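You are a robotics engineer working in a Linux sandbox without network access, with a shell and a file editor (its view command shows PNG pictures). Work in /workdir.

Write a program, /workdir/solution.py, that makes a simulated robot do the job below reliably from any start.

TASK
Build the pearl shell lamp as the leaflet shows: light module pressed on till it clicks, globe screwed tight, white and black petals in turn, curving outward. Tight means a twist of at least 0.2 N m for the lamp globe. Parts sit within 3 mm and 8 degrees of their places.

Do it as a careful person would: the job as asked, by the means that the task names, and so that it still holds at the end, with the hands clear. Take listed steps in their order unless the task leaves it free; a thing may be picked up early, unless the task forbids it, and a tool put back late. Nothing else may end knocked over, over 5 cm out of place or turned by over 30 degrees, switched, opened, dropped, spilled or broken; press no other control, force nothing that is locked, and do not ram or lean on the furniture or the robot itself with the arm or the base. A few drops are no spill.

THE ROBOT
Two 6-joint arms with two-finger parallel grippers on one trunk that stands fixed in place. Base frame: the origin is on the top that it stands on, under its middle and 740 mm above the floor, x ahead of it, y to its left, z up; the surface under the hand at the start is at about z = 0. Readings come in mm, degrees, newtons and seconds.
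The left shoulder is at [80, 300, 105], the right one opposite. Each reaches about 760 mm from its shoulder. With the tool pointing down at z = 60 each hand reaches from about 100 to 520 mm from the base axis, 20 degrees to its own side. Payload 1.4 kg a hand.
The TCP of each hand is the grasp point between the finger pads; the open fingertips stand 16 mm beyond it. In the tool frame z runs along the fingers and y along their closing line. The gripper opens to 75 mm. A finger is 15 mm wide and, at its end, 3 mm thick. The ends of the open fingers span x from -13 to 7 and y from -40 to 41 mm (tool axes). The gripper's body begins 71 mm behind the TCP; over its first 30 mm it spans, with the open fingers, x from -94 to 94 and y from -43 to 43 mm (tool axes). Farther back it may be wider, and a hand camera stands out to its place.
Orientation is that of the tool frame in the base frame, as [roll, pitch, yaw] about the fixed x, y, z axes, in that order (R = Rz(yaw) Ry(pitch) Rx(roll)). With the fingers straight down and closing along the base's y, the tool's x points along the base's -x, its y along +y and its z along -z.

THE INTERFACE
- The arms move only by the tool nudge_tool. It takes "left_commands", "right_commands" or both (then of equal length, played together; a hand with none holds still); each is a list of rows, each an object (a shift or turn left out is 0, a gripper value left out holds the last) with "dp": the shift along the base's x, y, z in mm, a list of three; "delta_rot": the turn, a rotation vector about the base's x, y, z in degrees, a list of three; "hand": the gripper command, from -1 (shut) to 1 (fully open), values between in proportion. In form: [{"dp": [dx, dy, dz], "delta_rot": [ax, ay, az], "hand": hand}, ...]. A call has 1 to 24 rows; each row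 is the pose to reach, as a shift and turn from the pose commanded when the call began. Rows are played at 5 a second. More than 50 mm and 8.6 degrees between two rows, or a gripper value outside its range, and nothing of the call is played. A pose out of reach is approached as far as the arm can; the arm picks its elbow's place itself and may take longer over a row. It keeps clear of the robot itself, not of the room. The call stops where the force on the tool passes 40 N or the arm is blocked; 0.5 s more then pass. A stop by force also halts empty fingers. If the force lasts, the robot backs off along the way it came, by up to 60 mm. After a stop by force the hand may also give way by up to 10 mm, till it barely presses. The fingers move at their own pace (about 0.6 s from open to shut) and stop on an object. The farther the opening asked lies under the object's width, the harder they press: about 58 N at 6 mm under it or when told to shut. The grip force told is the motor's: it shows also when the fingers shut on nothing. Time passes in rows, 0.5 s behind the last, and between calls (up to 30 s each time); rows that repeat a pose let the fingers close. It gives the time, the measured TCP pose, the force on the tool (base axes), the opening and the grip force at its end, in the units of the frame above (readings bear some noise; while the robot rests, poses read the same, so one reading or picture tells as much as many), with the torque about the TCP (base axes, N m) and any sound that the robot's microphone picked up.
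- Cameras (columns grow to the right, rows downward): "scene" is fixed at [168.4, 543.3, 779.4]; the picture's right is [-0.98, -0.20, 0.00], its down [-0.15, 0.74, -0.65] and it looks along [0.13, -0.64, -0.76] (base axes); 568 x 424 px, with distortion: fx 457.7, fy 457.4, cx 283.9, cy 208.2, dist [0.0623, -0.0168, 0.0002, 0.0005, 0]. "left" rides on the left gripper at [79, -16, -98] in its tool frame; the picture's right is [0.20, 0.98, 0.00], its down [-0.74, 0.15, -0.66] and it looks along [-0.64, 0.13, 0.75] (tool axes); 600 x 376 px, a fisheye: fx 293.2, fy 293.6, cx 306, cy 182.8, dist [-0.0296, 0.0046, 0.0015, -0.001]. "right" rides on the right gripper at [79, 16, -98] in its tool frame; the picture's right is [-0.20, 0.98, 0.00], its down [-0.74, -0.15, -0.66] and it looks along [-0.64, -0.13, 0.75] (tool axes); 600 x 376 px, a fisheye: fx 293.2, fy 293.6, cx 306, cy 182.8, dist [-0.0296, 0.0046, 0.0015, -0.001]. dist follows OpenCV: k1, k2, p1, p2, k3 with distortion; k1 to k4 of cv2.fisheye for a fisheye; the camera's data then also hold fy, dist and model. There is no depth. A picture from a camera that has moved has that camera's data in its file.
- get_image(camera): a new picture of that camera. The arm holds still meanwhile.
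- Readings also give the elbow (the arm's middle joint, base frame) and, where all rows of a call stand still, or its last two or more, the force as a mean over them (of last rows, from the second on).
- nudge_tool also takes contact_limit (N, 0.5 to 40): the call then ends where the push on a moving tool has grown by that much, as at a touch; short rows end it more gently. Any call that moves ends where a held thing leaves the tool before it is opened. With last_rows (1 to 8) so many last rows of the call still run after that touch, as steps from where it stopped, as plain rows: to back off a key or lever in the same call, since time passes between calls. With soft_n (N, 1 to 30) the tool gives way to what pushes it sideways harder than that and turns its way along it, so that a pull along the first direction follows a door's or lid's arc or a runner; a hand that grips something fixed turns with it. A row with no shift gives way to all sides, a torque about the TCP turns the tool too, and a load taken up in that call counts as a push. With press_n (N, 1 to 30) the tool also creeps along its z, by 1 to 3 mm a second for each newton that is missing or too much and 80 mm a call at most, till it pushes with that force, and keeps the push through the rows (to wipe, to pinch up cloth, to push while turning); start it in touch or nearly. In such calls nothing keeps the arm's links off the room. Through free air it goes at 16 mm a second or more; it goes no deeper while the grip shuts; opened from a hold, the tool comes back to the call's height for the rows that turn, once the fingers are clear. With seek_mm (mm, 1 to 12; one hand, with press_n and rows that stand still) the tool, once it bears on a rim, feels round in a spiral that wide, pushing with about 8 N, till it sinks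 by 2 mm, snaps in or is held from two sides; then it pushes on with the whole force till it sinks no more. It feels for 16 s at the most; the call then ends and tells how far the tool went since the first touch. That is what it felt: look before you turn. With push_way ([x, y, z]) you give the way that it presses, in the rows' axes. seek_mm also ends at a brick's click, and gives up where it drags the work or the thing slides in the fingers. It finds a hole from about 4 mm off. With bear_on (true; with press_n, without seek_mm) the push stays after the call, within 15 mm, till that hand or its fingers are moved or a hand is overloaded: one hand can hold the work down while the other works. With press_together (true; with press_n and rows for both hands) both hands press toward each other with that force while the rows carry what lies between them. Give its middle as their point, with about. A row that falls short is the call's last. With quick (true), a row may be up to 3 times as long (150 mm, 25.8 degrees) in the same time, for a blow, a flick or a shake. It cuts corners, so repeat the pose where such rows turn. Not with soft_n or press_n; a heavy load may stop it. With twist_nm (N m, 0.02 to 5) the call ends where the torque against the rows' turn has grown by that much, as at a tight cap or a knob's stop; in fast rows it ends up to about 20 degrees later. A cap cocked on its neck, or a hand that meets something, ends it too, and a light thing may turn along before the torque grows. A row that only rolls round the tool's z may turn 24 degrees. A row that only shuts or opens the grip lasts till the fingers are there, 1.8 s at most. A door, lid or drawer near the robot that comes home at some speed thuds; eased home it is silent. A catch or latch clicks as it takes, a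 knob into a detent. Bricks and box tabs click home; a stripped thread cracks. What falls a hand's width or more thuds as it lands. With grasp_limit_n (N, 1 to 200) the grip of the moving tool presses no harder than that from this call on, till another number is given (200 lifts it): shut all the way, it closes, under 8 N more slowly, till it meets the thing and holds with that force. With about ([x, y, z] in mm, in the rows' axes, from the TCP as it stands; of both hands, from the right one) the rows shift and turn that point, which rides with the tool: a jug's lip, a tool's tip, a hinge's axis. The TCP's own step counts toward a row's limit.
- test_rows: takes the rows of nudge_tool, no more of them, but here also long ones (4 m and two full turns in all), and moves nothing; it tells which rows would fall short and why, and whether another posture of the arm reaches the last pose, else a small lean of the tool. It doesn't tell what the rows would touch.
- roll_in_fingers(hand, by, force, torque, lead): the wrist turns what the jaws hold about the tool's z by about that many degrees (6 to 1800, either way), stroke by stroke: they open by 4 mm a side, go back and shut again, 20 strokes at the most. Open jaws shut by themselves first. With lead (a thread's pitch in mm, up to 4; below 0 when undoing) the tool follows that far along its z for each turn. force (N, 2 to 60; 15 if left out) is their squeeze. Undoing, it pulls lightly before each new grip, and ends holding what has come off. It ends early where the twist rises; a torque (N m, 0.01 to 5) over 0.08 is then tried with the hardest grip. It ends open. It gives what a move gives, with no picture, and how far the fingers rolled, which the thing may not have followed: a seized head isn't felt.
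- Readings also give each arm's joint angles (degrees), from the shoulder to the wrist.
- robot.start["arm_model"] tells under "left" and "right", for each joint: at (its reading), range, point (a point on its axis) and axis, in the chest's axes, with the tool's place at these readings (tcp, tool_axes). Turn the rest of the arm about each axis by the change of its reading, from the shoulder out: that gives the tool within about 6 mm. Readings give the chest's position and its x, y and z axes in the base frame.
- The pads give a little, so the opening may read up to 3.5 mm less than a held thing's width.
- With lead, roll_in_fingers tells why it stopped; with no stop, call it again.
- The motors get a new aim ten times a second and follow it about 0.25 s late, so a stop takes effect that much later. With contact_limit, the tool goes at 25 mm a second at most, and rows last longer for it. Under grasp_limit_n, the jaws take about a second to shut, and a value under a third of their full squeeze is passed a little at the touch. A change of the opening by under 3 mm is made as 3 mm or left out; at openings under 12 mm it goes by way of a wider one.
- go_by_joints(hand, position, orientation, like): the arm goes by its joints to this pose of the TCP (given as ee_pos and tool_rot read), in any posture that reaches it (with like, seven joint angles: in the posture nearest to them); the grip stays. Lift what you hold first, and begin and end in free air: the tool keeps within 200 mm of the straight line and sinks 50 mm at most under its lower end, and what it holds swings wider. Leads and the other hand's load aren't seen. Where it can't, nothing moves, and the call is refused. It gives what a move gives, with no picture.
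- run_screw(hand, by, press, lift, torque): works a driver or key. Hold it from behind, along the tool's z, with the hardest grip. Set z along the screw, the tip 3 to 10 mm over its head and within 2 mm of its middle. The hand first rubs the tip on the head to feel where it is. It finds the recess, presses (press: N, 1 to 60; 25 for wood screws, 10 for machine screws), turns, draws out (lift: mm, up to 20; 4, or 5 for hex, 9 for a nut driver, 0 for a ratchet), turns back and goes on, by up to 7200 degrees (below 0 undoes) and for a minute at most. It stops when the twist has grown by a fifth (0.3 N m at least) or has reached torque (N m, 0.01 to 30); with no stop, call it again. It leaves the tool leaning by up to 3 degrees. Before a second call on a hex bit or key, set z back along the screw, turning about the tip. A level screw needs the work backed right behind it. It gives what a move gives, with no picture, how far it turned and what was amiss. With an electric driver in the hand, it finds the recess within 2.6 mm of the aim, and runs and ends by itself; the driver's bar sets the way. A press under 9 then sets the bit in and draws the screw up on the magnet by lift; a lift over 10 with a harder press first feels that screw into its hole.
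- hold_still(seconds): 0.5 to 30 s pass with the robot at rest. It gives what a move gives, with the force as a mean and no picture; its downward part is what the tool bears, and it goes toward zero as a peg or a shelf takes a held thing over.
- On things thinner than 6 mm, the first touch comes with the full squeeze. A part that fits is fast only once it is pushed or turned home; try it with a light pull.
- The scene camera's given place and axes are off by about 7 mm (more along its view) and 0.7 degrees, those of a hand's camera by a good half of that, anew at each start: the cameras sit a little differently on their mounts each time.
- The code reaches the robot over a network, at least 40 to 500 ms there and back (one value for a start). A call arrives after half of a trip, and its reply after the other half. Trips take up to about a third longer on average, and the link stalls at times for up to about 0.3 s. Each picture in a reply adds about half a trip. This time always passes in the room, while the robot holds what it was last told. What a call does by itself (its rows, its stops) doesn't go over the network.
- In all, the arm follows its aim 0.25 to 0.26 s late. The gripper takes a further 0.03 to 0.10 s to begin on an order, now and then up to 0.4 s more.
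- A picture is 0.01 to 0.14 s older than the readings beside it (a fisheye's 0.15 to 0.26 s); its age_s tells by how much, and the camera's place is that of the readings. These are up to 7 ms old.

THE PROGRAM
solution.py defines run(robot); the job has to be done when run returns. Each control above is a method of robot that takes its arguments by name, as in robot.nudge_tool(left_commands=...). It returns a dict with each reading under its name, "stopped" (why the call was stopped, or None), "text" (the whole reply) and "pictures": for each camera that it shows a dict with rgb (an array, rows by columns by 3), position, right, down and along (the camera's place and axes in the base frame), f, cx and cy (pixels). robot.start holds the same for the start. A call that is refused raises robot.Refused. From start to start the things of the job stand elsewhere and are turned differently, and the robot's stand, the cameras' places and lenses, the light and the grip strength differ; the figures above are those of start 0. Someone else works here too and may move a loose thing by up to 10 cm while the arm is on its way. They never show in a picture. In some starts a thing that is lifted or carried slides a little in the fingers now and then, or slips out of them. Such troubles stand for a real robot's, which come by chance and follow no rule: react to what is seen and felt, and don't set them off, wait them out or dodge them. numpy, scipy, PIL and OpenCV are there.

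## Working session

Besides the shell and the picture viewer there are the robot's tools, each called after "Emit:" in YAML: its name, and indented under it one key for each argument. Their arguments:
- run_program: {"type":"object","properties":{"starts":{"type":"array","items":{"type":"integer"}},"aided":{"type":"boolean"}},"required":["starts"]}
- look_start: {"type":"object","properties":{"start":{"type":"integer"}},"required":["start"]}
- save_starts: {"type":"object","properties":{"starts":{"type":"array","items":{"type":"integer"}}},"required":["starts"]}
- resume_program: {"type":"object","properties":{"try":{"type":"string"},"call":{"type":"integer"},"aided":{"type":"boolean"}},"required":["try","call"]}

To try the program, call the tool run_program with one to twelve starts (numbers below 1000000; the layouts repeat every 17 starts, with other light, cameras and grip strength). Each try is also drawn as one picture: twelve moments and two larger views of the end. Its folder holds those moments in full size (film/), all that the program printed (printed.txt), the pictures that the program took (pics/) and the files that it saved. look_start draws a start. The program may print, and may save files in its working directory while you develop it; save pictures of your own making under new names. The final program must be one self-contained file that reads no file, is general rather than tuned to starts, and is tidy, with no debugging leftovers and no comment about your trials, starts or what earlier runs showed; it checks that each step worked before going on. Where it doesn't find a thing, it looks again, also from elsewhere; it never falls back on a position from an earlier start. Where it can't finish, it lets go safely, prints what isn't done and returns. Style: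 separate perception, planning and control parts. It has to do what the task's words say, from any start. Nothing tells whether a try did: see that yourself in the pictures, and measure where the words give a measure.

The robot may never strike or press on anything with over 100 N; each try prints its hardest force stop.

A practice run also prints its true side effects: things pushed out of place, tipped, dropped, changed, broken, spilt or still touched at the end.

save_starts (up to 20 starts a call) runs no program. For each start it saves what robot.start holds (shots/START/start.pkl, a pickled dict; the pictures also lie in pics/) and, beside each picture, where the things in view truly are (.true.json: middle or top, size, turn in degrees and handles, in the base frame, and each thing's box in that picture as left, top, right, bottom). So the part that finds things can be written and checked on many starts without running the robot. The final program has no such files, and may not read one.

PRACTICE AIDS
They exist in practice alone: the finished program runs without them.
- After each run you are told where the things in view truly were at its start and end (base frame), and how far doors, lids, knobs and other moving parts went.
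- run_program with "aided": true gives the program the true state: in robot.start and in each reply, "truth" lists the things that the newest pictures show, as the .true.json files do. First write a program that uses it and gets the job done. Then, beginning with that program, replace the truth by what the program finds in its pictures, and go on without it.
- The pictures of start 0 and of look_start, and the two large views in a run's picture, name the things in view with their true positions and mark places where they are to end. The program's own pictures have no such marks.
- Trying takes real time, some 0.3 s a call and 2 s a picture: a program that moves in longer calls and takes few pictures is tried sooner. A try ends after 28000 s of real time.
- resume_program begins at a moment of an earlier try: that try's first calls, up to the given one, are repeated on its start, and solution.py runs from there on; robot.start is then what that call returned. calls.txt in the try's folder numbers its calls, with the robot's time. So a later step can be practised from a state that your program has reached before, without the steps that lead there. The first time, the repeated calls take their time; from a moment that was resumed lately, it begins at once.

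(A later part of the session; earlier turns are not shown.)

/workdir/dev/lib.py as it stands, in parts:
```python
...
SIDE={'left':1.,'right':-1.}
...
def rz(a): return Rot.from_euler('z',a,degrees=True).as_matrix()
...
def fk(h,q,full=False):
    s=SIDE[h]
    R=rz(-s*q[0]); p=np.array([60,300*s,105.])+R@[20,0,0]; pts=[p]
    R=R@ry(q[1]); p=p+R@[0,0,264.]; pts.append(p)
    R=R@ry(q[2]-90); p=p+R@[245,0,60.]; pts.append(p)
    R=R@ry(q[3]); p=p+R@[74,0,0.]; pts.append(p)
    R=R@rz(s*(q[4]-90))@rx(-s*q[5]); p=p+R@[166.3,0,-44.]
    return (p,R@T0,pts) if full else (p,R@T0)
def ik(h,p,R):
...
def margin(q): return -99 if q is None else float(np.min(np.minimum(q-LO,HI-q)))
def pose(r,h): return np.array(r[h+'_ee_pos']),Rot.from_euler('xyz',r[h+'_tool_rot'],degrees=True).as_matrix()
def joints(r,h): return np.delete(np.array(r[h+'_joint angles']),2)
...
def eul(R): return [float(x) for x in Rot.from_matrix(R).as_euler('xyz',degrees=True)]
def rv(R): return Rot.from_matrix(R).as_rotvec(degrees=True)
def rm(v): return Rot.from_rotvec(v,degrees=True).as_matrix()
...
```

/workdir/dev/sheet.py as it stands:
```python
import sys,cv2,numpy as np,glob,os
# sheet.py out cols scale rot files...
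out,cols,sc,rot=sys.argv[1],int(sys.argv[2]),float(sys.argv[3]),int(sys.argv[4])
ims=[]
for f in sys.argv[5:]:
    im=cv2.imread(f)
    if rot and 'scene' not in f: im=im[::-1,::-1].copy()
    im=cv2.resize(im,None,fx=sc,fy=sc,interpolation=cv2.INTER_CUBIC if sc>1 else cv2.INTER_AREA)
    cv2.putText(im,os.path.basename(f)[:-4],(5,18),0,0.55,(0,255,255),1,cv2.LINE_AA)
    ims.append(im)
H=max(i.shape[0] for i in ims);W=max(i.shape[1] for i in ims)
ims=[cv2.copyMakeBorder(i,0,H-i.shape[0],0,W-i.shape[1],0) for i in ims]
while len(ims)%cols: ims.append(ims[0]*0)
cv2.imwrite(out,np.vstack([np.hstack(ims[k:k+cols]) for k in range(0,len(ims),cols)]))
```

View /workdir/view/a.png

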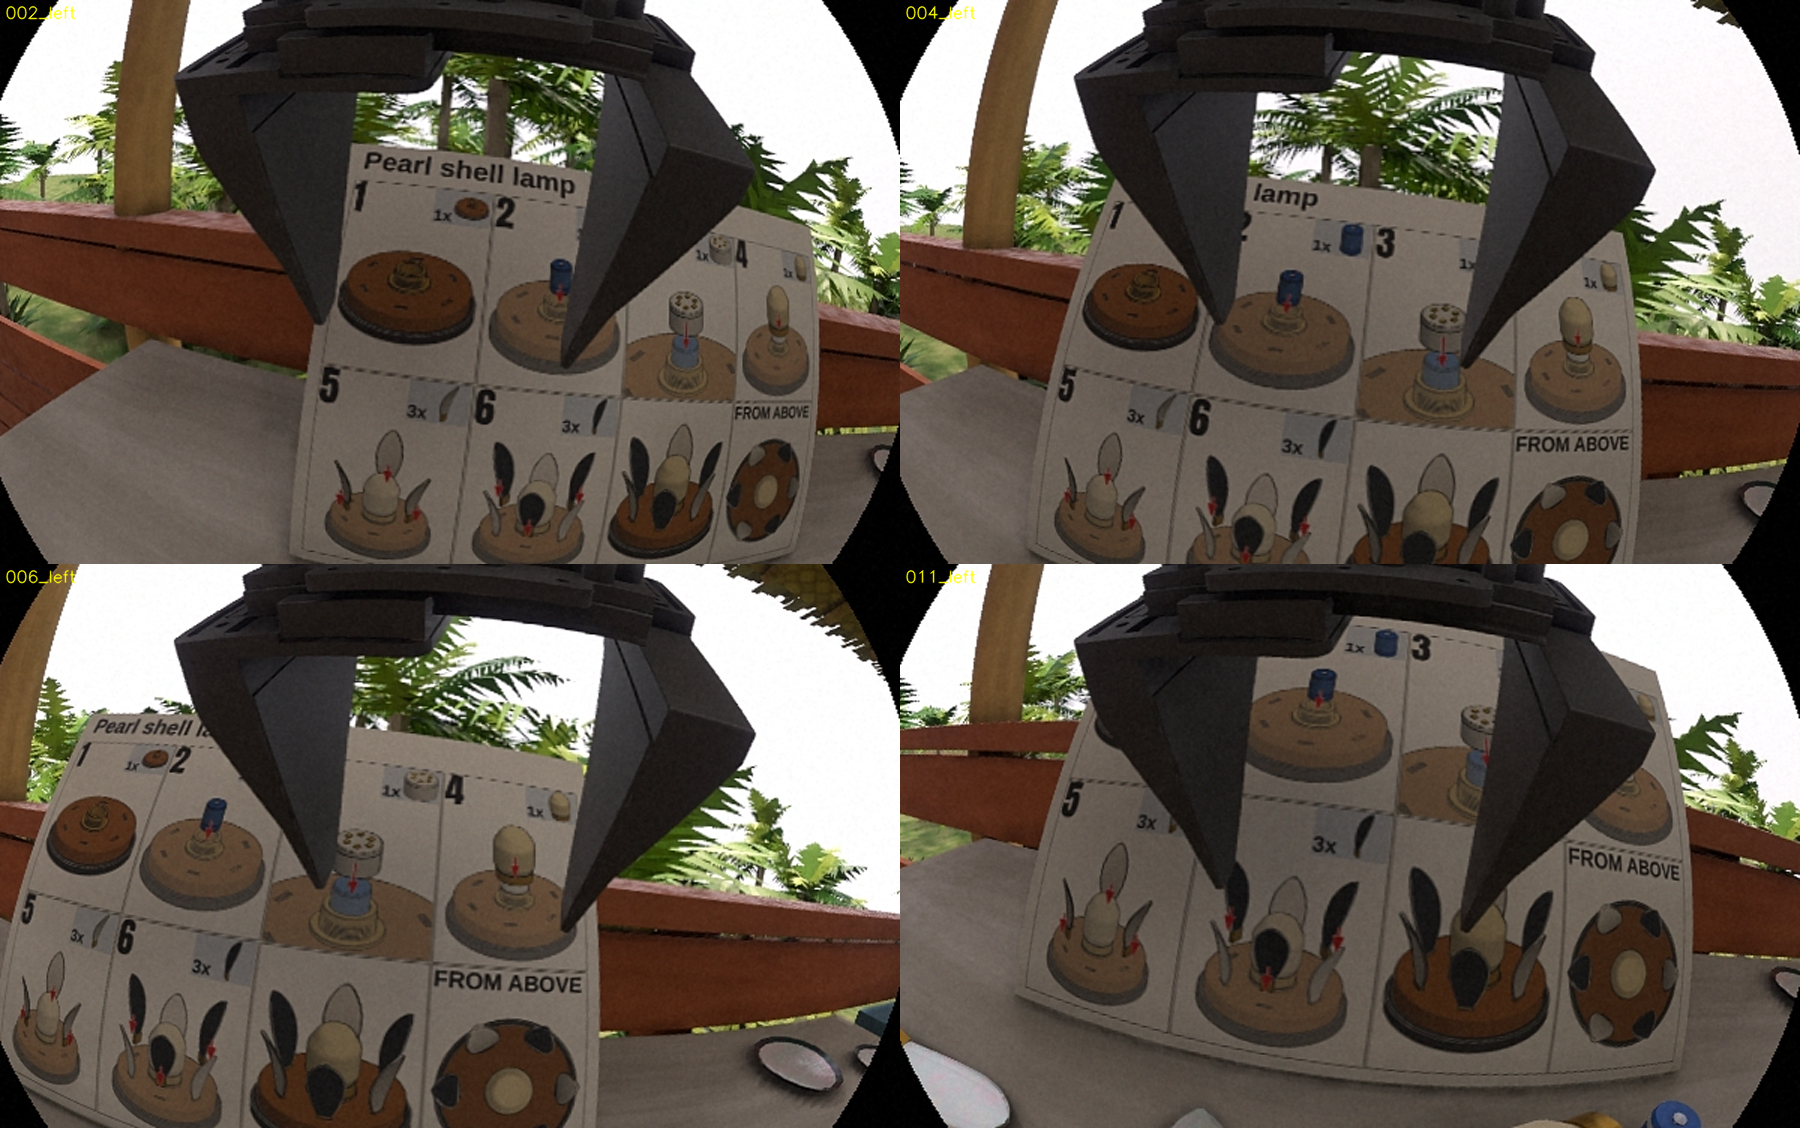

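View /workdir/view/b.png

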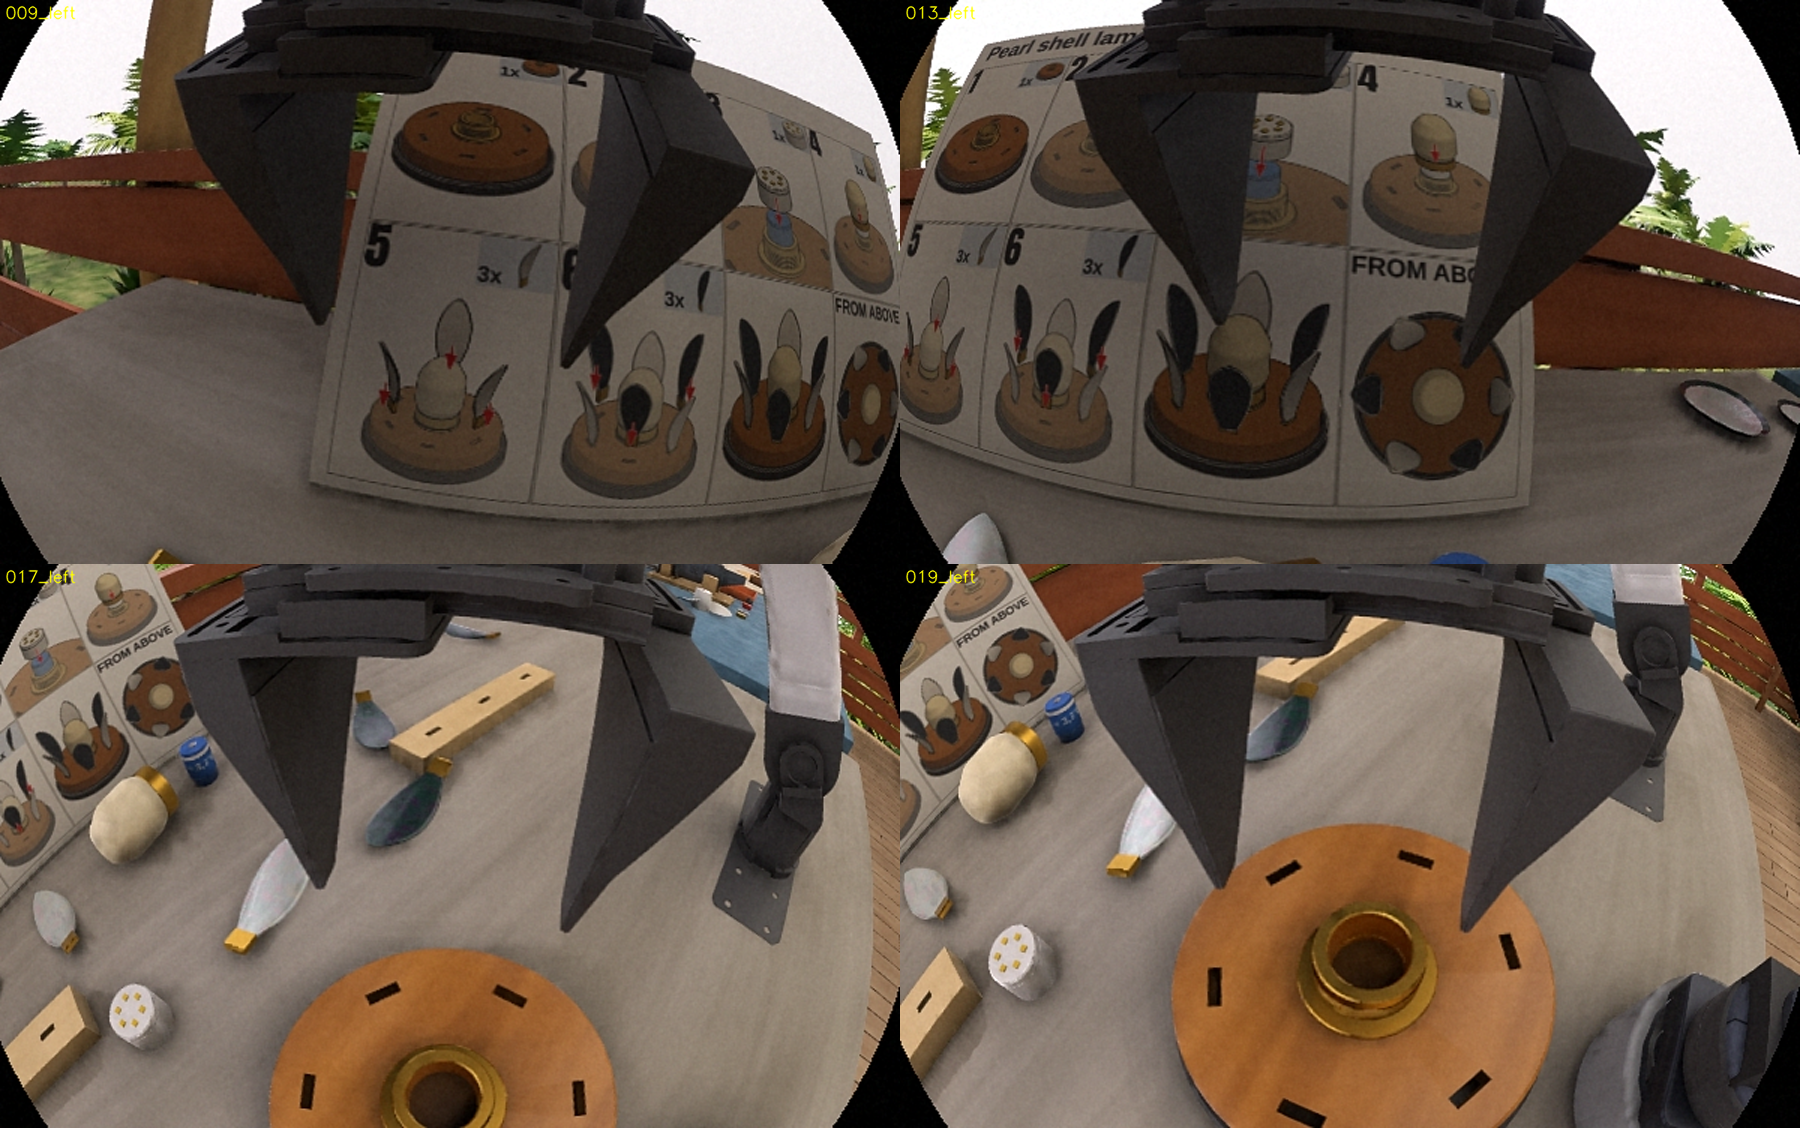

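```bash
cd /workdir
cat >> dev/lib.py <<'E'
class Log:
    """wraps robot, records all calls"""
    def __init__(s,robot): s.r=robot; s.start=robot.start; s.Refused=robot.Refused; s.log=[('start',{},robot.start)]
    def __getattr__(s,n):
        f=getattr(s.r,n)
        def g(**k):
            r=f(**k); s.log.append((n,k,r)); return r
        return g
    def save(s): pickle.dump(s.log,open('log.pkl','wb'))
class Arm:
    def __init__(s,robot,h):
        s.robot=robot; s.h=h; s.r=robot.start; s.sync()
    def sync(s): s.p,s.R=pose(s.r,s.h)
    def jump(s,q):
        p,R=fk(s.h,q); s.r=s.robot.go_by_joints(hand=s.h,position=list(map(float,p)),orientation=eul(R)); s.p,s.R=p,R
    def rows(s,poses,hand=None,**k):
        for i in range(0,len(poses),24):
            ch=poses[i:i+24]
            rows=[{'dp':[float(x) for x in p-s.p],'delta_rot':[float(x) for x in rv(R@s.R.T)]} for p,R in ch]
            if hand is not None:
                for r in rows: r['hand']=hand
            s.r=s.robot.nudge_tool(**{s.h+'_commands':rows},**k)
            if s.r['stopped']:
                print('stopped:',s.r['stopped']); s.sync(); return False
            s.p,s.R=ch[-1]
        return True
    def toq(s,q,mm=40,deg=7.5,**k):
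        q0=ik(s.h,s.p,s.R); n=1
        while True:
            P=[fk(s.h,q0+(q-q0)*i/n) for i in range(n+1)]
            if all(np.linalg.norm(a[0]-b[0])<mm and np.linalg.norm(rv(a[1]@b[1].T))<deg for a,b in zip(P,P[1:])): break
            n+=1
        return s.rows(P[1:],**k)
    def line(s,p,R=None,mm=30,deg=7.5,hold=0,**k):
        R=s.R if R is None else R; p=np.array(p,float); v=rv(R@s.R.T)
        n=int(max(np.linalg.norm(p-s.p)/mm,np.linalg.norm(v)/deg))+1
        return s.rows([(s.p+(p-s.p)*i/n,rm(v*i/n)@s.R) for i in range(1,n+1)]+[(p,R)]*hold,**k)
    def grip(s,v,**k): return s.rows([(s.p,s.R)],hand=v,**k)
    def look(s): return s.robot.get_image(camera=s.h)['pictures'][s.h]
    @property
    def q(s): return joints(s.r,s.h)
    @property
    def meas(s): return pose(s.r,s.h)
    def say(s,t=''):
        p,R=s.meas; r=s.r; h=s.h
        print(t,'t',r['time_s'],'p',p,'err',np.round(p-s.p,1),np.round(rv(R@s.R.T),1),'F',r[h+'_ft_force'],r[h+'_moment'],'gap',r[h+'_finger_gap'],r[h+'_finger_force'],{k:v for k,v in r.items() if k not in KNOWN and v is not None and 'allow' not in k})
KNOWN={'text','time_s','chest position','chest axes','truth','pictures','arm_model'}|{h+'_'+k for h in SIDE for k in ('ee_pos','tool_rot','ft_force','moment','finger_gap','finger_force','joint angles','elbow')}
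def campose(pic): return np.array(pic['position']),np.array([pic['right'],pic['down'],pic['along']]).T
def proj_c(pic,X):
    X=np.asarray(X,float); k=pic['dist']
    if pic['model']=='fisheye':
        r=np.hypot(X[...,0],X[...,1]); t=np.arctan2(r,X[...,2]); t2=t*t
        s=t*(1+t2*(k[0]+t2*(k[1]+t2*(k[2]+t2*k[3]))))/np.maximum(r,1e-9)
        return np.stack([pic['f']*X[...,0]*s+pic['cx'],pic['fy']*X[...,1]*s+pic['cy']],-1)
    x=X[...,0]/X[...,2];y=X[...,1]/X[...,2];r2=x*x+y*y;s=1+r2*(k[0]+r2*(k[1]+r2*k[4]))
    return np.stack([pic['f']*(x*s+2*k[2]*x*y+k[3]*(r2+2*x*x))+pic['cx'],pic['fy']*(y*s+k[2]*(r2+2*y*y)+2*k[3]*x*y)+pic['cy']],-1)
def ray_c(pic,uv):
    uv=np.asarray(uv,float); k=pic['dist']; x=(uv[...,0]-pic['cx'])/pic['f']; y=(uv[...,1]-pic['cy'])/pic['fy']
    d=np.maximum(np.hypot(x,y),1e-9); t=d.copy()
    if pic['model']=='fisheye':
        for _ in range(8): t2=t*t; t=d/(1+t2*(k[0]+t2*(k[1]+t2*(k[2]+t2*k[3]))))
    else:
        for _ in range(8): t2=t*t; t=d/(1+t2*(k[0]+t2*k[1]))
        t=np.arctan(t)
    return np.stack([x/d*np.sin(t),y/d*np.sin(t),np.cos(t)],-1)
def mount(start,h):
    p,R=pose(start,h); c,C=campose(start['pictures'][h]); return R.T@(c-p),R.T@C
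E
cat > solution.py <<'E'
import sys; sys.path.insert(0,'/workdir/dev')
from lib import *
def run(robot):
    robot=Log(robot)
    try: main(robot)
    finally: robot.save()
def main(robot):
    B=np.array([t for t in robot.start['truth'] if t['name']=='lamp base'][0]['centre'])+[0,0,12]
    rng=np.random.default_rng(1)
    for h in ('left','right'):
        a=Arm(robot,h); s=SIDE[h]; home=a.q.copy(); a.jump(home+[0,-10,0,0,0,0])
        mc,mC=mount(robot.start,h); pic=robot.start['pictures'][h]
        n=0
        while n<28:
            p=B+[rng.uniform(-150,120),rng.uniform(-60,200)*s,rng.uniform(70,200)]
            R=rm([rng.normal(0,25),rng.normal(-10,20),0])@rz(-s*40+rng.uniform(-110,110))@D
            q=ik(h,p,R)
            if margin(q)<3: continue
            c=p+R@mc; C=R@mC
            pts=B+60*np.array([[np.cos(t),np.sin(t),0] for t in np.arange(12)*np.pi/6])
            uv=proj_c(pic,(pts-c)@C)
            if uv[:,1].min()<8 or uv[:,1].max()>150 or np.abs(uv[:,0]-300).max()>240: continue
            q0=ik(h,a.p,a.R); ok=True
            for t in np.linspace(0,1,12):
                pp,RR,J=fk(h,q0+(q-q0)*t,True)
                box=pp+np.array([[x,y,z] for x in(-94,94) for y in(-70,70) for z in (-71,-130)]+[[0,40,16],[0,-40,16]])@RR.T
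                if box[:,2].min()<85 or box[:,0].max()>560 or (box[:,1]*s).min()<-170 or box[:,0].min()<70: ok=False
            if not ok: continue
            n+=1
            a.toq(q); a.say(); print('   q',np.round(q,1),np.round(a.q-q,1)); a.look()
        a.toq(home)
E
```

```text
(no output)
```

Emit:
run_program:
  starts: [13,30]
  aided: true

```text
start 13: the program ran to its end; ended at 162 s after 117 calls; force stops 0; side effects: none; picture: runs/006_start13/film.png
truly, at the start (base frame, mm): lamp base middle [305.0, 54.0, 31.0], turned 174.0 degrees; lamp battery middle [284.0, 215.0, 20.0], turned 153.0 degrees; white shell petal middle [224.0, 383.0, 10.0], turned -22.0 degrees; white shell petal middle [424.0, 452.0, 10.0], turned -48.0 degrees; white shell petal middle [402.0, 309.0, 10.0], turned 171.0 degrees; black shell petal middle [461.0, -212.0, 10.0], turned 29.0 degrees; black shell petal middle [319.0, -314.0, 10.0], turned -163.0 degrees; black shell petal middle [317.0, -126.0, 10.0], turned -12.0 degrees; light module middle [199.0, -139.0, 12.0], turned 4.0 degrees; lamp globe middle [127.0, 92.0, 29.0], turned 127.0 degrees; leaflet middle [632.0, 174.0, 133.0], turned -86.0 degrees; polished half shell middle [670.0, -350.0, 6.0], turned -90.0 degrees; polished half shell middle [610.0, -500.0, 6.0], turned -20.0 degrees
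truly, at the end (base frame, mm): lamp base middle [305.0, 54.0, 31.0], turned 174.0 degrees; lamp battery middle [284.0, 215.0, 20.0], turned 153.0 degrees; white shell petal middle [224.0, 383.0, 10.0], turned -22.0 degrees; white shell petal middle [424.0, 452.0, 10.0], turned -48.0 degrees; white shell petal middle [402.0, 309.0, 10.0], turned 171.0 degrees; black shell petal middle [461.0, -212.0, 10.0], turned 29.0 degrees; black shell petal middle [319.0, -314.0, 10.0], turned -163.0 degrees; black shell petal middle [317.0, -126.0, 10.0], turned -12.0 degrees; light module middle [199.0, -139.0, 12.0], turned 4.0 degrees; lamp globe middle [127.0, 92.0, 29.0], turned 127.0 degrees; leaflet middle [632.0, 174.0, 133.0], turned -86.0 degrees; polished half shell middle [670.0, -350.0, 6.0], turned -90.0 degrees; polished half shell middle [610.0, -500.0, 6.0], turned -20.0 degrees
2.6, -4.8, -3.2] [0.05, 0.01, 0.03] gap 75.0 0.0 {}
   q [43.  10.6 77.2 80.3 97.1 13.5] [-0.  -0.3  0.3 -0.7 -1.1 -1.5]
 t 137.0 p [357.6 -63.4 193.3] err [-3.9 -3.3 -3.6] [-0.6  1.4 -1.7] F [3.0, 3.4, 2.4] [-0.1, 0.07, -0.07] gap 75.0 0.1 {}
   q [ 41.5  -1.4  96.4  46.4  88.2 -34.6] [ 0.1  0.1 -0.1  1.3  0.8  1.8]
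 t 138.8 p [250.1  -0.9 201.5] err [0.9 4.7 1. ] [ 1.3 -0.1  0.8] F [-2.8, -6.2, -4.3] [0.05, 0.02, 0.07] gap 75.0 0.0 {}
   q [ 62.5  15.4  69.4  80.9  94.8 -23.9] [ 0.  -0.3  0.2 -1.2 -0.7 -0.7]
 t 140.6 p [234.9 -41.  127. ] err [-3.2 -9.9 -5.4] [-2.9  1.3 -1.2] F [1.8, 3.2, 1.2] [-0.07, 0.01, -0.05] gap 75.0 0.1 {}
   q [ 52.3 -13.5 120.2  36.7  75.1 -26.6] [ 0.   0.4 -0.3  2.9  1.4  0.6]
 t 142.5 p [212.3 -20.  207.9] err [-0.9  9.2 -1.1] [2.5 0.6 1.2] F [-0.5, -4.6, -2.6] [0.05, 0.05, 0.03] gap 75.0 0.0 {}
   q [ 71.    7.3  78.9  80.3 106.7 -11.9] [-0.1 -0.5  0.5 -2.5 -1.7 -0.9]
 t 145.3 p [ 317.4 -143.6  206.5] err [-1.6 -5.2 -2.9] [-1.6  1.5 -2.2] F [2.3, -0.1, 3.1] [-0.03, 0.07, -0.07] gap 75.0 0.1 {}
   q [ 20.9 -15.7 105.5  63.2  55.3 -89.1] [ 0.2  0.1 -0.2  1.   1.9  2. ]
 t 146.6 p [ 281.9 -100.   180.9] err [-5.  -2.5 -2. ] [-0.9  0.4  2.1] F [2.6, -0.8, 2.4] [0.0, 0.09, 0.04] gap 75.0 0.1 {}
   q [ 31.8 -21.  117.1  47.6  58.7 -63.2] [-0.3  0.2 -0.4  2.4 -0.9 -2.8]
 t 148.8 p [ 246.  -117.   232.2] err [3.3 4.7 1.8] [ 1.4 -1.3  1.5] F [-1.5, -2.5, -4.4] [0.05, -0.04, 0.03] gap 75.0 0.1 {}
   q [ 39.   -9.8  89.3  80.   74.1 -31.6] [ 0.1 -0.2  0.2 -1.5 -0.8 -1.3]
 t 150.1 p [195.6 -83.6 206.4] err [-2.4 -7.7 -3.4] [-2.2  0.4  0.6] F [1.8, 1.2, 2.6] [-0.1, -0.02, -0.01] gap 75.0 0.0 {}
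   q [ 49.6 -19.7 105.2  62.8  70.3 -22.5] [-0.1  0.3 -0.2  2.4  0.6 -1.3]
 t 152.1 p [245.3 -77.1 142.7] err [-6.  -1.9 -3.6] [-0.4  2.4 -0.4] F [2.7, 1.4, 2.3] [0.0, 0.09, -0.03] gap 75.0 0.0 {}
   q [ 57.3 -21.5 123.9  41.   92.8 -45.3] [ 0.   0.3 -0.3  1.7 -1.2  1.4]
 t 154.5 p [333.6 -23.6 115.7] err [ 2.9 -0.2  0.6] [-0.2 -1.3  1. ] F [-3.2, -3.6, -2.0] [0.03, -0.08, 0.03] gap 75.0 0.0 {}
   q [46.3 11.3 95.5 48.  89.  -9.6] [ 0.  -0.3  0.3 -0.8  0.5 -1.3]
 t 156.4 p [243.9 -85.8 120.7] err [-3.7 -0.9 -1.7] [-1.2  1.4  2. ] F [1.3, 1.1, 2.1] [-0.04, 0.06, 0.07] gap 75.0 0.1 {}
   q [ 61.1 -16.8 124.4  41.9 118.2  28.4] [-0.1  0.3 -0.3  1.  -1.6 -1.7]
 t 159.0 p [267.2 -19.5 220. ] err [ 4.8 -1.9 -2.4] [-0.6 -2.  -0.1] F [-3.7, -1.6, -3.7] [-0.04, -0.1, 0.02] gap 75.0 0.0 {}
   q [40.  -3.1 93.5 59.5 70.6 49.2] [-0.1 -0.4  0.7 -1.2  1.6 -0.9]

start 30: the program ran to its end; ended at 203 s after 117 calls; force stops 0; side effects: none; picture: runs/006_start30/film.png
truly, at the start (base frame, mm): lamp base middle [305.0, 54.0, 31.0], turned 174.0 degrees; lamp battery middle [284.0, 215.0, 20.0], turned 153.0 degrees; white shell petal middle [224.0, 383.0, 10.0], turned -22.0 degrees; white shell petal middle [424.0, 452.0, 10.0], turned -48.0 degrees; white shell petal middle [402.0, 309.0, 10.0], turned 171.0 degrees; black shell petal middle [461.0, -212.0, 10.0], turned 29.0 degrees; black shell petal middle [319.0, -314.0, 10.0], turned -163.0 degrees; black shell petal middle [317.0, -126.0, 10.0], turned -12.0 degrees; light module middle [199.0, -139.0, 12.0], turned 4.0 degrees; lamp globe middle [127.0, 92.0, 29.0], turned 127.0 degrees; leaflet middle [632.0, 174.0, 133.0], turned -86.0 degrees; polished half shell middle [670.0, -350.0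, 6.0], turned -90.0 degrees; polished half shell middle [610.0, -500.0, 6.0], turned -20.0 degrees
truly, at the end (base frame, mm): lamp base middle [305.0, 54.0, 31.0], turned 174.0 degrees; lamp battery middle [284.0, 215.0, 20.0], turned 153.0 degrees; white shell petal middle [224.0, 383.0, 10.0], turned -22.0 degrees; white shell petal middle [424.0, 452.0, 10.0], turned -48.0 degrees; white shell petal middle [402.0, 309.0, 10.0], turned 171.0 degrees; black shell petal middle [461.0, -212.0, 10.0], turned 29.0 degrees; black shell petal middle [319.0, -314.0, 10.0], turned -163.0 degrees; black shell petal middle [317.0, -126.0, 10.0], turned -12.0 degrees; light module middle [199.0, -139.0, 12.0], turned 4.0 degrees; lamp globe middle [127.0, 92.0, 29.0], turned 127.0 degrees; leaflet middle [632.0, 174.0, 133.0], turned -86.0 degrees; polished half shell middle [670.0, -350.0, 6.0], turned -90.0 degrees; polished half shell middle [610.0, -500.0, 6.0], turned -20.0 degrees
0.7] F [3.1, 1.1, 1.6] [-0.08, 0.03, -0.03] gap 75.0 0.1 {}
   q [ 33.9  -8.2 109.8  63.   43.9 -64.6] [ 0.2 -0.1  0.   0.8  1.3  0.7]
 t 170.3 p [299.6 -88.4 190.3] err [-0.1  1.8  0.4] [1.3 0.1 1.7] F [-1.9, -4.2, -4.2] [0.02, 0.01, 0.02] gap 75.0 0.1 {}
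   q [43.  10.6 77.2 80.3 97.1 13.5] [-0.2 -0.6  0.6 -0.9 -1.4 -1.6]
 t 173.7 p [359.1 -62.6 193.7] err [-2.4 -2.5 -3.2] [-0.5  1.1 -1. ] F [2.8, 3.7, 2.9] [-0.1, 0.06, -0.09] gap 75.0 0.1 {}
   q [ 41.5  -1.4  96.4  46.4  88.2 -34.6] [ 0.   0.1 -0.1  1.   0.4  1.1]
 t 176.4 p [248.1  -3.1 199.2] err [-1.1  2.5 -1.3] [0.6 0.1 0.5] F [-2.1, -4.8, -3.8] [0.04, 0.04, 0.09] gap 75.0 0.0 {}
   q [ 62.5  15.4  69.4  80.9  94.8 -23.9] [ 0.2 -0.4  0.8 -1.  -0.4 -0.1]
 t 178.8 p [233.  -41.4 124.9] err [ -5.1 -10.3  -7.5] [-3.1  1.  -1.2] F [0.6, 1.9, 1.3] [-0.06, 0.04, -0.1] gap 75.0 0.1 {}
   q [ 52.3 -13.5 120.2  36.7  75.1 -26.6] [0.4 0.1 0.4 2.6 1.8 0.6]
 t 181.3 p [211.4 -18.8 206.3] err [-1.8 10.4 -2.7] [2.3 0.8 1.3] F [0.2, -4.2, -3.0] [0.06, 0.05, 0.08] gap 75.0 0.0 {}
   q [ 71.    7.3  78.9  80.3 106.7 -11.9] [ 0.1 -0.2  0.6 -2.6 -1.8 -0.8]
 t 184.8 p [ 315.8 -145.5  206.4] err [-3.2 -7.1 -3. ] [-1.5  1.4 -2.3] F [2.9, 0.9, 2.5] [-0.05, 0.07, -0.07] gap 75.0 0.1 {}
   q [ 20.9 -15.7 105.5  63.2  55.3 -89.1] [-0.1 -0.3  0.1  1.1  1.8  1.9]
 t 186.8 p [281.6 -99.  183.7] err [-5.3 -1.5  0.8] [-0.9  0.4  2.3] F [3.9, 1.9, 1.8] [-0.03, 0.04, 0.04] gap 75.0 0.1 {}
   q [ 31.8 -21.  117.1  47.6  58.7 -63.2] [-0.1  0.3 -1.1  2.9 -0.9 -2.7]
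 t 189.6 p [ 245.1 -116.9  233. ] err [2.4 4.8 2.6] [ 1.6 -1.4  1.6] F [-1.1, -2.3, -3.9] [0.07, -0.01, 0.03] gap 75.0 0.2 {}
   q [ 39.   -9.8  89.3  80.   74.1 -31.6] [ 0.1 -0.4  0.3 -1.4 -0.9 -1.3]
 t 191.6 p [195.1 -85.1 209. ] err [-2.9 -9.2 -0.8] [-2.3  0.4  0.7] F [2.0, 1.5, 1.9] [-0.05, -0.06, 0.01] gap 75.0 0.1 {}
   q [ 49.6 -19.7 105.2  62.8  70.3 -22.5] [-0.3  0.3 -1.   3.3  0.6 -1.6]
 t 194.3 p [244.1 -78.  141.7] err [-7.2 -2.8 -4.6] [-0.3  2.2 -0.4] F [2.1, 2.0, 2.4] [-0.05, 0.09, -0.01] gap 75.0 0.0 {}
   q [ 57.3 -21.5 123.9  41.   92.8 -45.3] [ 0.1 -0.2  0.3  1.4 -1.1  1.4]
 t 197.2 p [332.3 -23.4 115.4] err [1.6 0.  0.3] [-0.2 -1.3  1.2] F [-3.5, -3.3, -3.0] [0.0, -0.06, 0.02] gap 75.0 0.2 {}
   q [46.3 11.3 95.5 48.  89.  -9.6] [ 0.2 -0.5  0.6 -1.   0.5 -1.3]
 t 200.1 p [245.8 -85.2 120. ] err [-1.8 -0.3 -2.4] [-0.7  0.7  0.8] F [0.9, 3.9, 1.4] [-0.04, 0.06, 0.08] gap 75.0 0.1 {}
   q [ 61.1 -16.8 124.4  41.9 118.2  28.4] [-0.1  0.4 -0.1  0.4 -0.7 -0.7]
```

```bash
cd /workdir; cd runs/006_start30/pics; ls *.png | wc -l; python3 /workdir/dev/sheet.py /workdir/view/a.png 3 1 1 00[359]_left.png 06[26]_right.png 070_right.png 2>&1 | tail -1; ls *.png | tr '\n' ' '
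```

```text
59
TypeError: 'NoneType' object is not subscriptable
000_left.png 000_right.png 000_scene.png 003_left.png 006_left.png 008_left.png 011_left.png 015_left.png 017_left.png 020_left.png 022_left.png 025_left.png 027_left.png 030_left.png 033_left.png 035_left.png 038_left.png 040_left.png 042_left.png 045_left.png 048_left.png 051_left.png 053_left.png 057_left.png 060_left.png 062_left.png 065_left.png 067_left.png 070_left.png 072_left.png 075_left.png 080_right.png 082_right.png 084_right.png 087_right.png 090_right.png 092_right.png 095_right.png 097_right.png 100_right.png 102_right.png 104_right.png 107_right.png 109_right.png 111_right.png 114_right.png 116_right.png 119_right.png 121_right.png 123_right.png 125_right.png 128_right.png 130_right.png 132_right.png 134_right.png 137_right.png 139_right.png 141_right.png 143_right.png 
```

View /workdir/view/a.png

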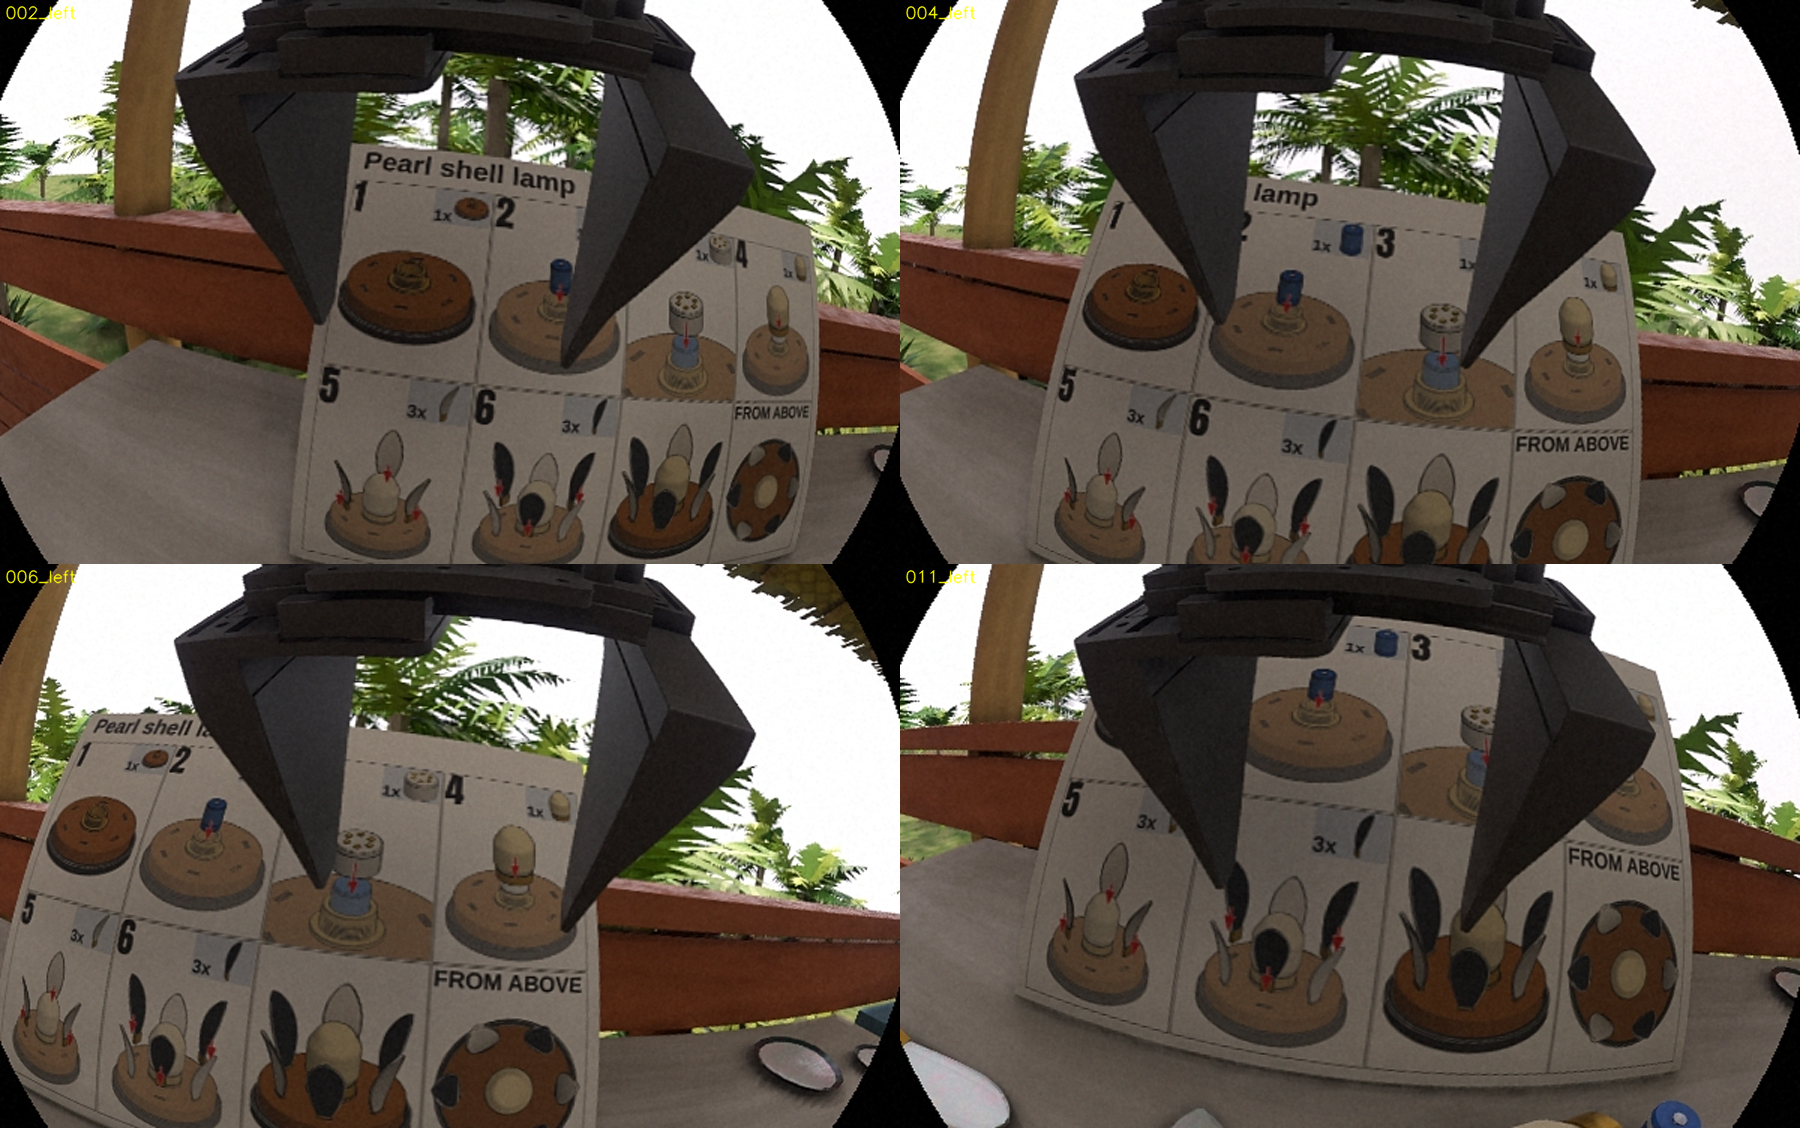

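```bash
cd /workdir/runs/006_start30/pics; rm /workdir/view/a.png; python3 /workdir/dev/sheet.py /workdir/view/a.png 3 1 1 003_left.png 020_left.png 040_left.png 080_right.png 100_right.png 130_right.png
```

```text
(no output)
```

View /workdir/view/a.png

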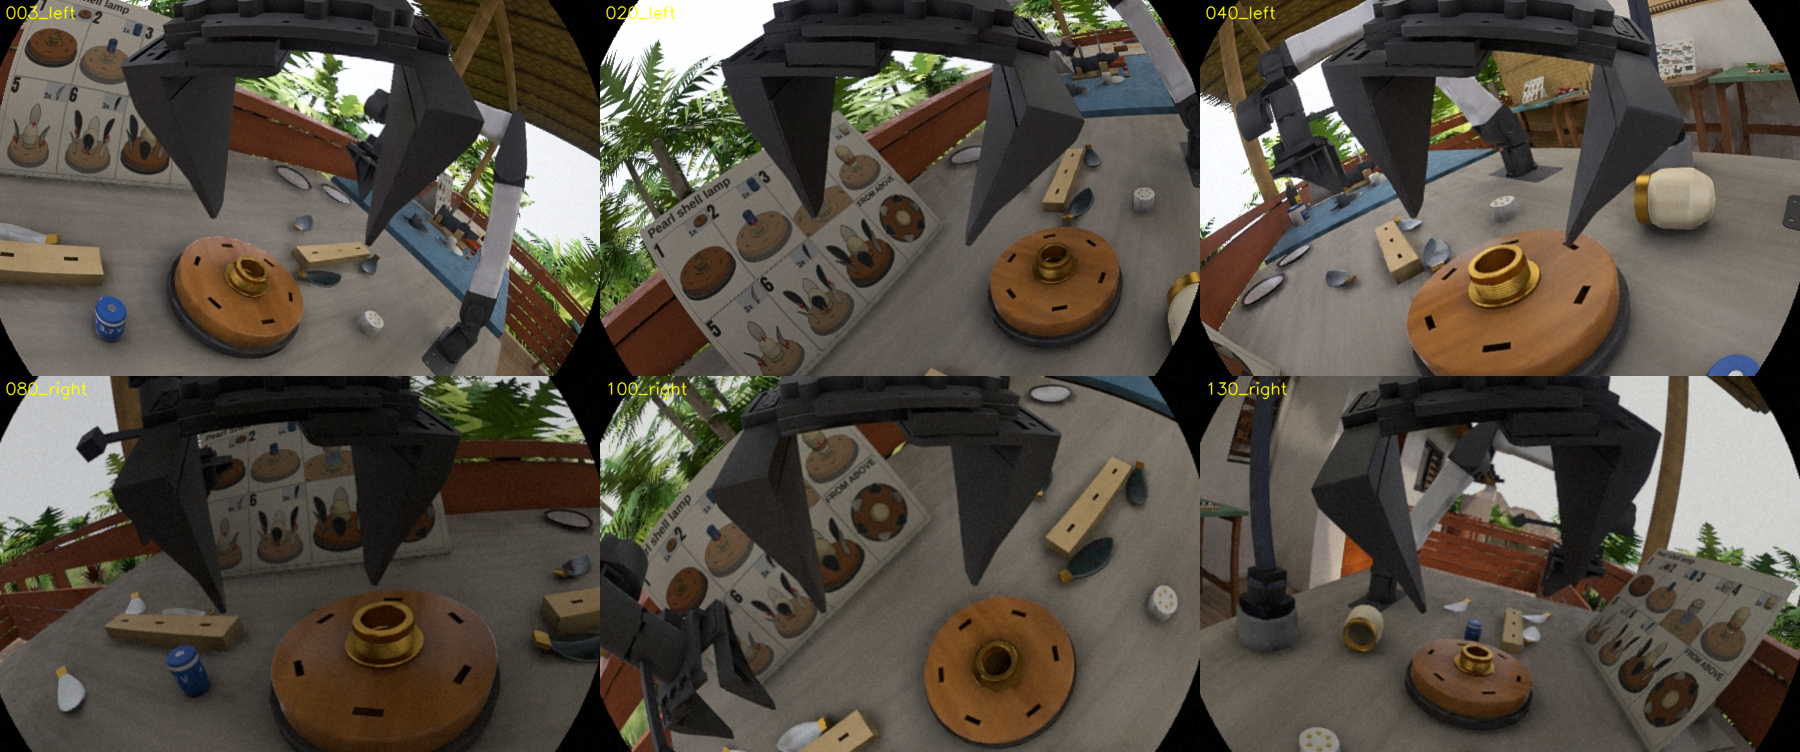

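```bash
cd /workdir; cat > dev/cal.py <<'E'
from lib import *
from scipy.optimize import least_squares
import sys
def slots(pic):
    im=pic['rgb'].astype(np.float32); r=cv2.GaussianBlur(im[...,0],(0,0),0.6)
    k=cv2.getStructuringElement(cv2.MORPH_ELLIPSE,(19,19))
    bg=cv2.morphologyEx(r,cv2.MORPH_CLOSE,k); d=1-r/np.maximum(bg,1)
    n,L,st,ce=cv2.connectedComponentsWithStats((d>0.4).astype(np.uint8))
    out=[]
    for i in range(1,n):
        x,y,w,h,a=st[i]
        if a<8 or a>900 or x<4 or y<4 or x+w>596 or y+h>372: continue
        sl=np.s_[y-4:y+h+4,x-4:x+w+4]; m=(L[sl]==i).astype(np.uint8)
        m1=cv2.dilate(m,np.ones((3,3),np.uint8)); m2=cv2.dilate(m,np.ones((5,5),np.uint8)); ring=(cv2.dilate(m,np.ones((7,7),np.uint8))>0)&(m2==0)
        c=im[sl][ring]; ok=(c[:,0]>1.3*c[:,1])&(c[:,1]>1.15*c[:,2])
        if ok.mean()<0.75: continue
        v=r[sl]; hi=np.median(v[ring]); lo=np.percentile(v[m>0],40)
        wt=np.clip((hi-v)/(hi-lo),0,1); wt=np.clip((wt-0.2)/0.6,0,1)*m1
        yy,xx=np.mgrid[sl]; out.append([(wt*xx).sum()/wt.sum(),(wt*yy).sum()/wt.sum(),wt.sum()])
    return np.array(out).reshape(-1,3)
def load(run):
    log=pickle.load(open(f'/workdir/runs/{run}/log.pkl','rb')); out=[]; last=log[0][2]; prev=last
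    for n,k,r in log[1:]:
        if n=='get_image': out.append((k['camera'],r['pictures'][k['camera']],last,prev))
        elif 'time_s' in r: prev,last=last,r
    return log[0][2],out
def hexa(B,yaw,rad=60,z=38): 
    a=np.radians(yaw+60*np.arange(6)); return np.c_[B[0]+rad*np.cos(a),B[1]+rad*np.sin(a),np.full(6,z)]
def match(pic,S,B,yaw):
    c,C=campose(pic); d=ray_c(pic,S[:,:2])@C.T; P=c+d*((38-c[2])/d[:,2])[:,None]
    ok=(d[:,2]<0)&(np.linalg.norm(P[:,:2]-B[:2],axis=1)<110); S=S[ok]; H=hexa(B,yaw); U=proj_c(pic,(H-c)@C); best=None
    for i in range(len(S)):
        for j in range(6):
            if np.linalg.norm(S[i,:2]-U[j])>45: continue
            Dm=np.linalg.norm((U+S[i,:2]-U[j])[:,None]-S[None,:,:2],axis=2); sc=np.minimum(Dm.min(1),14).sum()
            if best is None or sc<best[0]: best=(sc,[(k,S[Dm[k].argmin(),:2]) for k in range(6) if Dm[k].min()<14])
    return best[1] if best else []
if __name__=='__main__':
  for run in sys.argv[1:]:
    st,V=load(run); t=[t for t in st['truth'] if t['name']=='lamp base'][0]; B=np.array(t['centre']); data=[]
    for h,pic,r,prev in V:
        S=slots(pic); best=max((match(pic,S,B,t['yaw']+o) for o in (0,)),key=len)
        if len(best)<5: print(h,len(best),end='; '); continue
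        c,C=campose(pic); H=hexa(B,t['yaw']); idx=[b[0] for b in best]; uv=np.array([b[1] for b in best])
        f=lambda x:(proj_c(pic,(H[idx]-c-x[:3])@(rm(x[3:])@C))-uv).ravel()
        s=least_squares(f,np.zeros(6)); e=np.sqrt(np.mean(s.fun**2))
        if e<0.6: data.append((h,{k:v for k,v in pic.items() if k!='rgb'},r,prev,idx,uv))
        if len(data)%6==0: print(h,len(best),np.round(s.x,1),round(e,2))
    print(len(data),'of',len(V)); pickle.dump((st,data),open(f'/workdir/runs/{run}/cal.pkl','wb'))
E
cd dev; python3 cal.py 006_start13 006_start30
```

```text
left 4; left 5 [-1.8 -6.4 -3.   4.   0.4 -0.2] 0.08
left 6 [-1.3 -5.2 -3.6  3.6 -0.6 -1.1] 0.06
left 4; left 4; left 6 [ 5.9 -4.1 -3.8  3.  -0.7 -1.8] 0.09
left 1; right 5 [-6.6  0.4 -6.4  1.6  1.6 -5. ] 0.19
right 4; right 4; right 3; right 3; right 0; right 6 [-11.4   5.9  -3.    0.6   2.8  -6.4] 0.12
right 3; right 2; right 2; right 4; right 3; right 3; right 3; right 4; right 6 [ 0.1  7.  -0.6 -0.2  1.9 -5.2] 0.12
36 of 56
left 4; left 4; left 5 [ 3.9  4.9  1.3  3.4 -0.1 -1.4] 0.07
left 4; left 4; left 6 [ 6.9  6.6  3.3  3.2 -0.7 -1.9] 0.07
left 6 [ 5.8  9.2  2.2  3.3 -1.6 -2. ] 0.09
left 1; right 4; right 6 [-17.8 -12.8  -1.6  -0.2   4.   -6. ] 0.08
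right 3; right 4; right 2; right 2; right 0; right 4; right 3; right 2; right 5 [-18.4  -6.8  -7.2   1.9   4.1  -4.9] 0.11
right 2; right 4; right 2; right 3; right 3; right 4; 32 of 56
```

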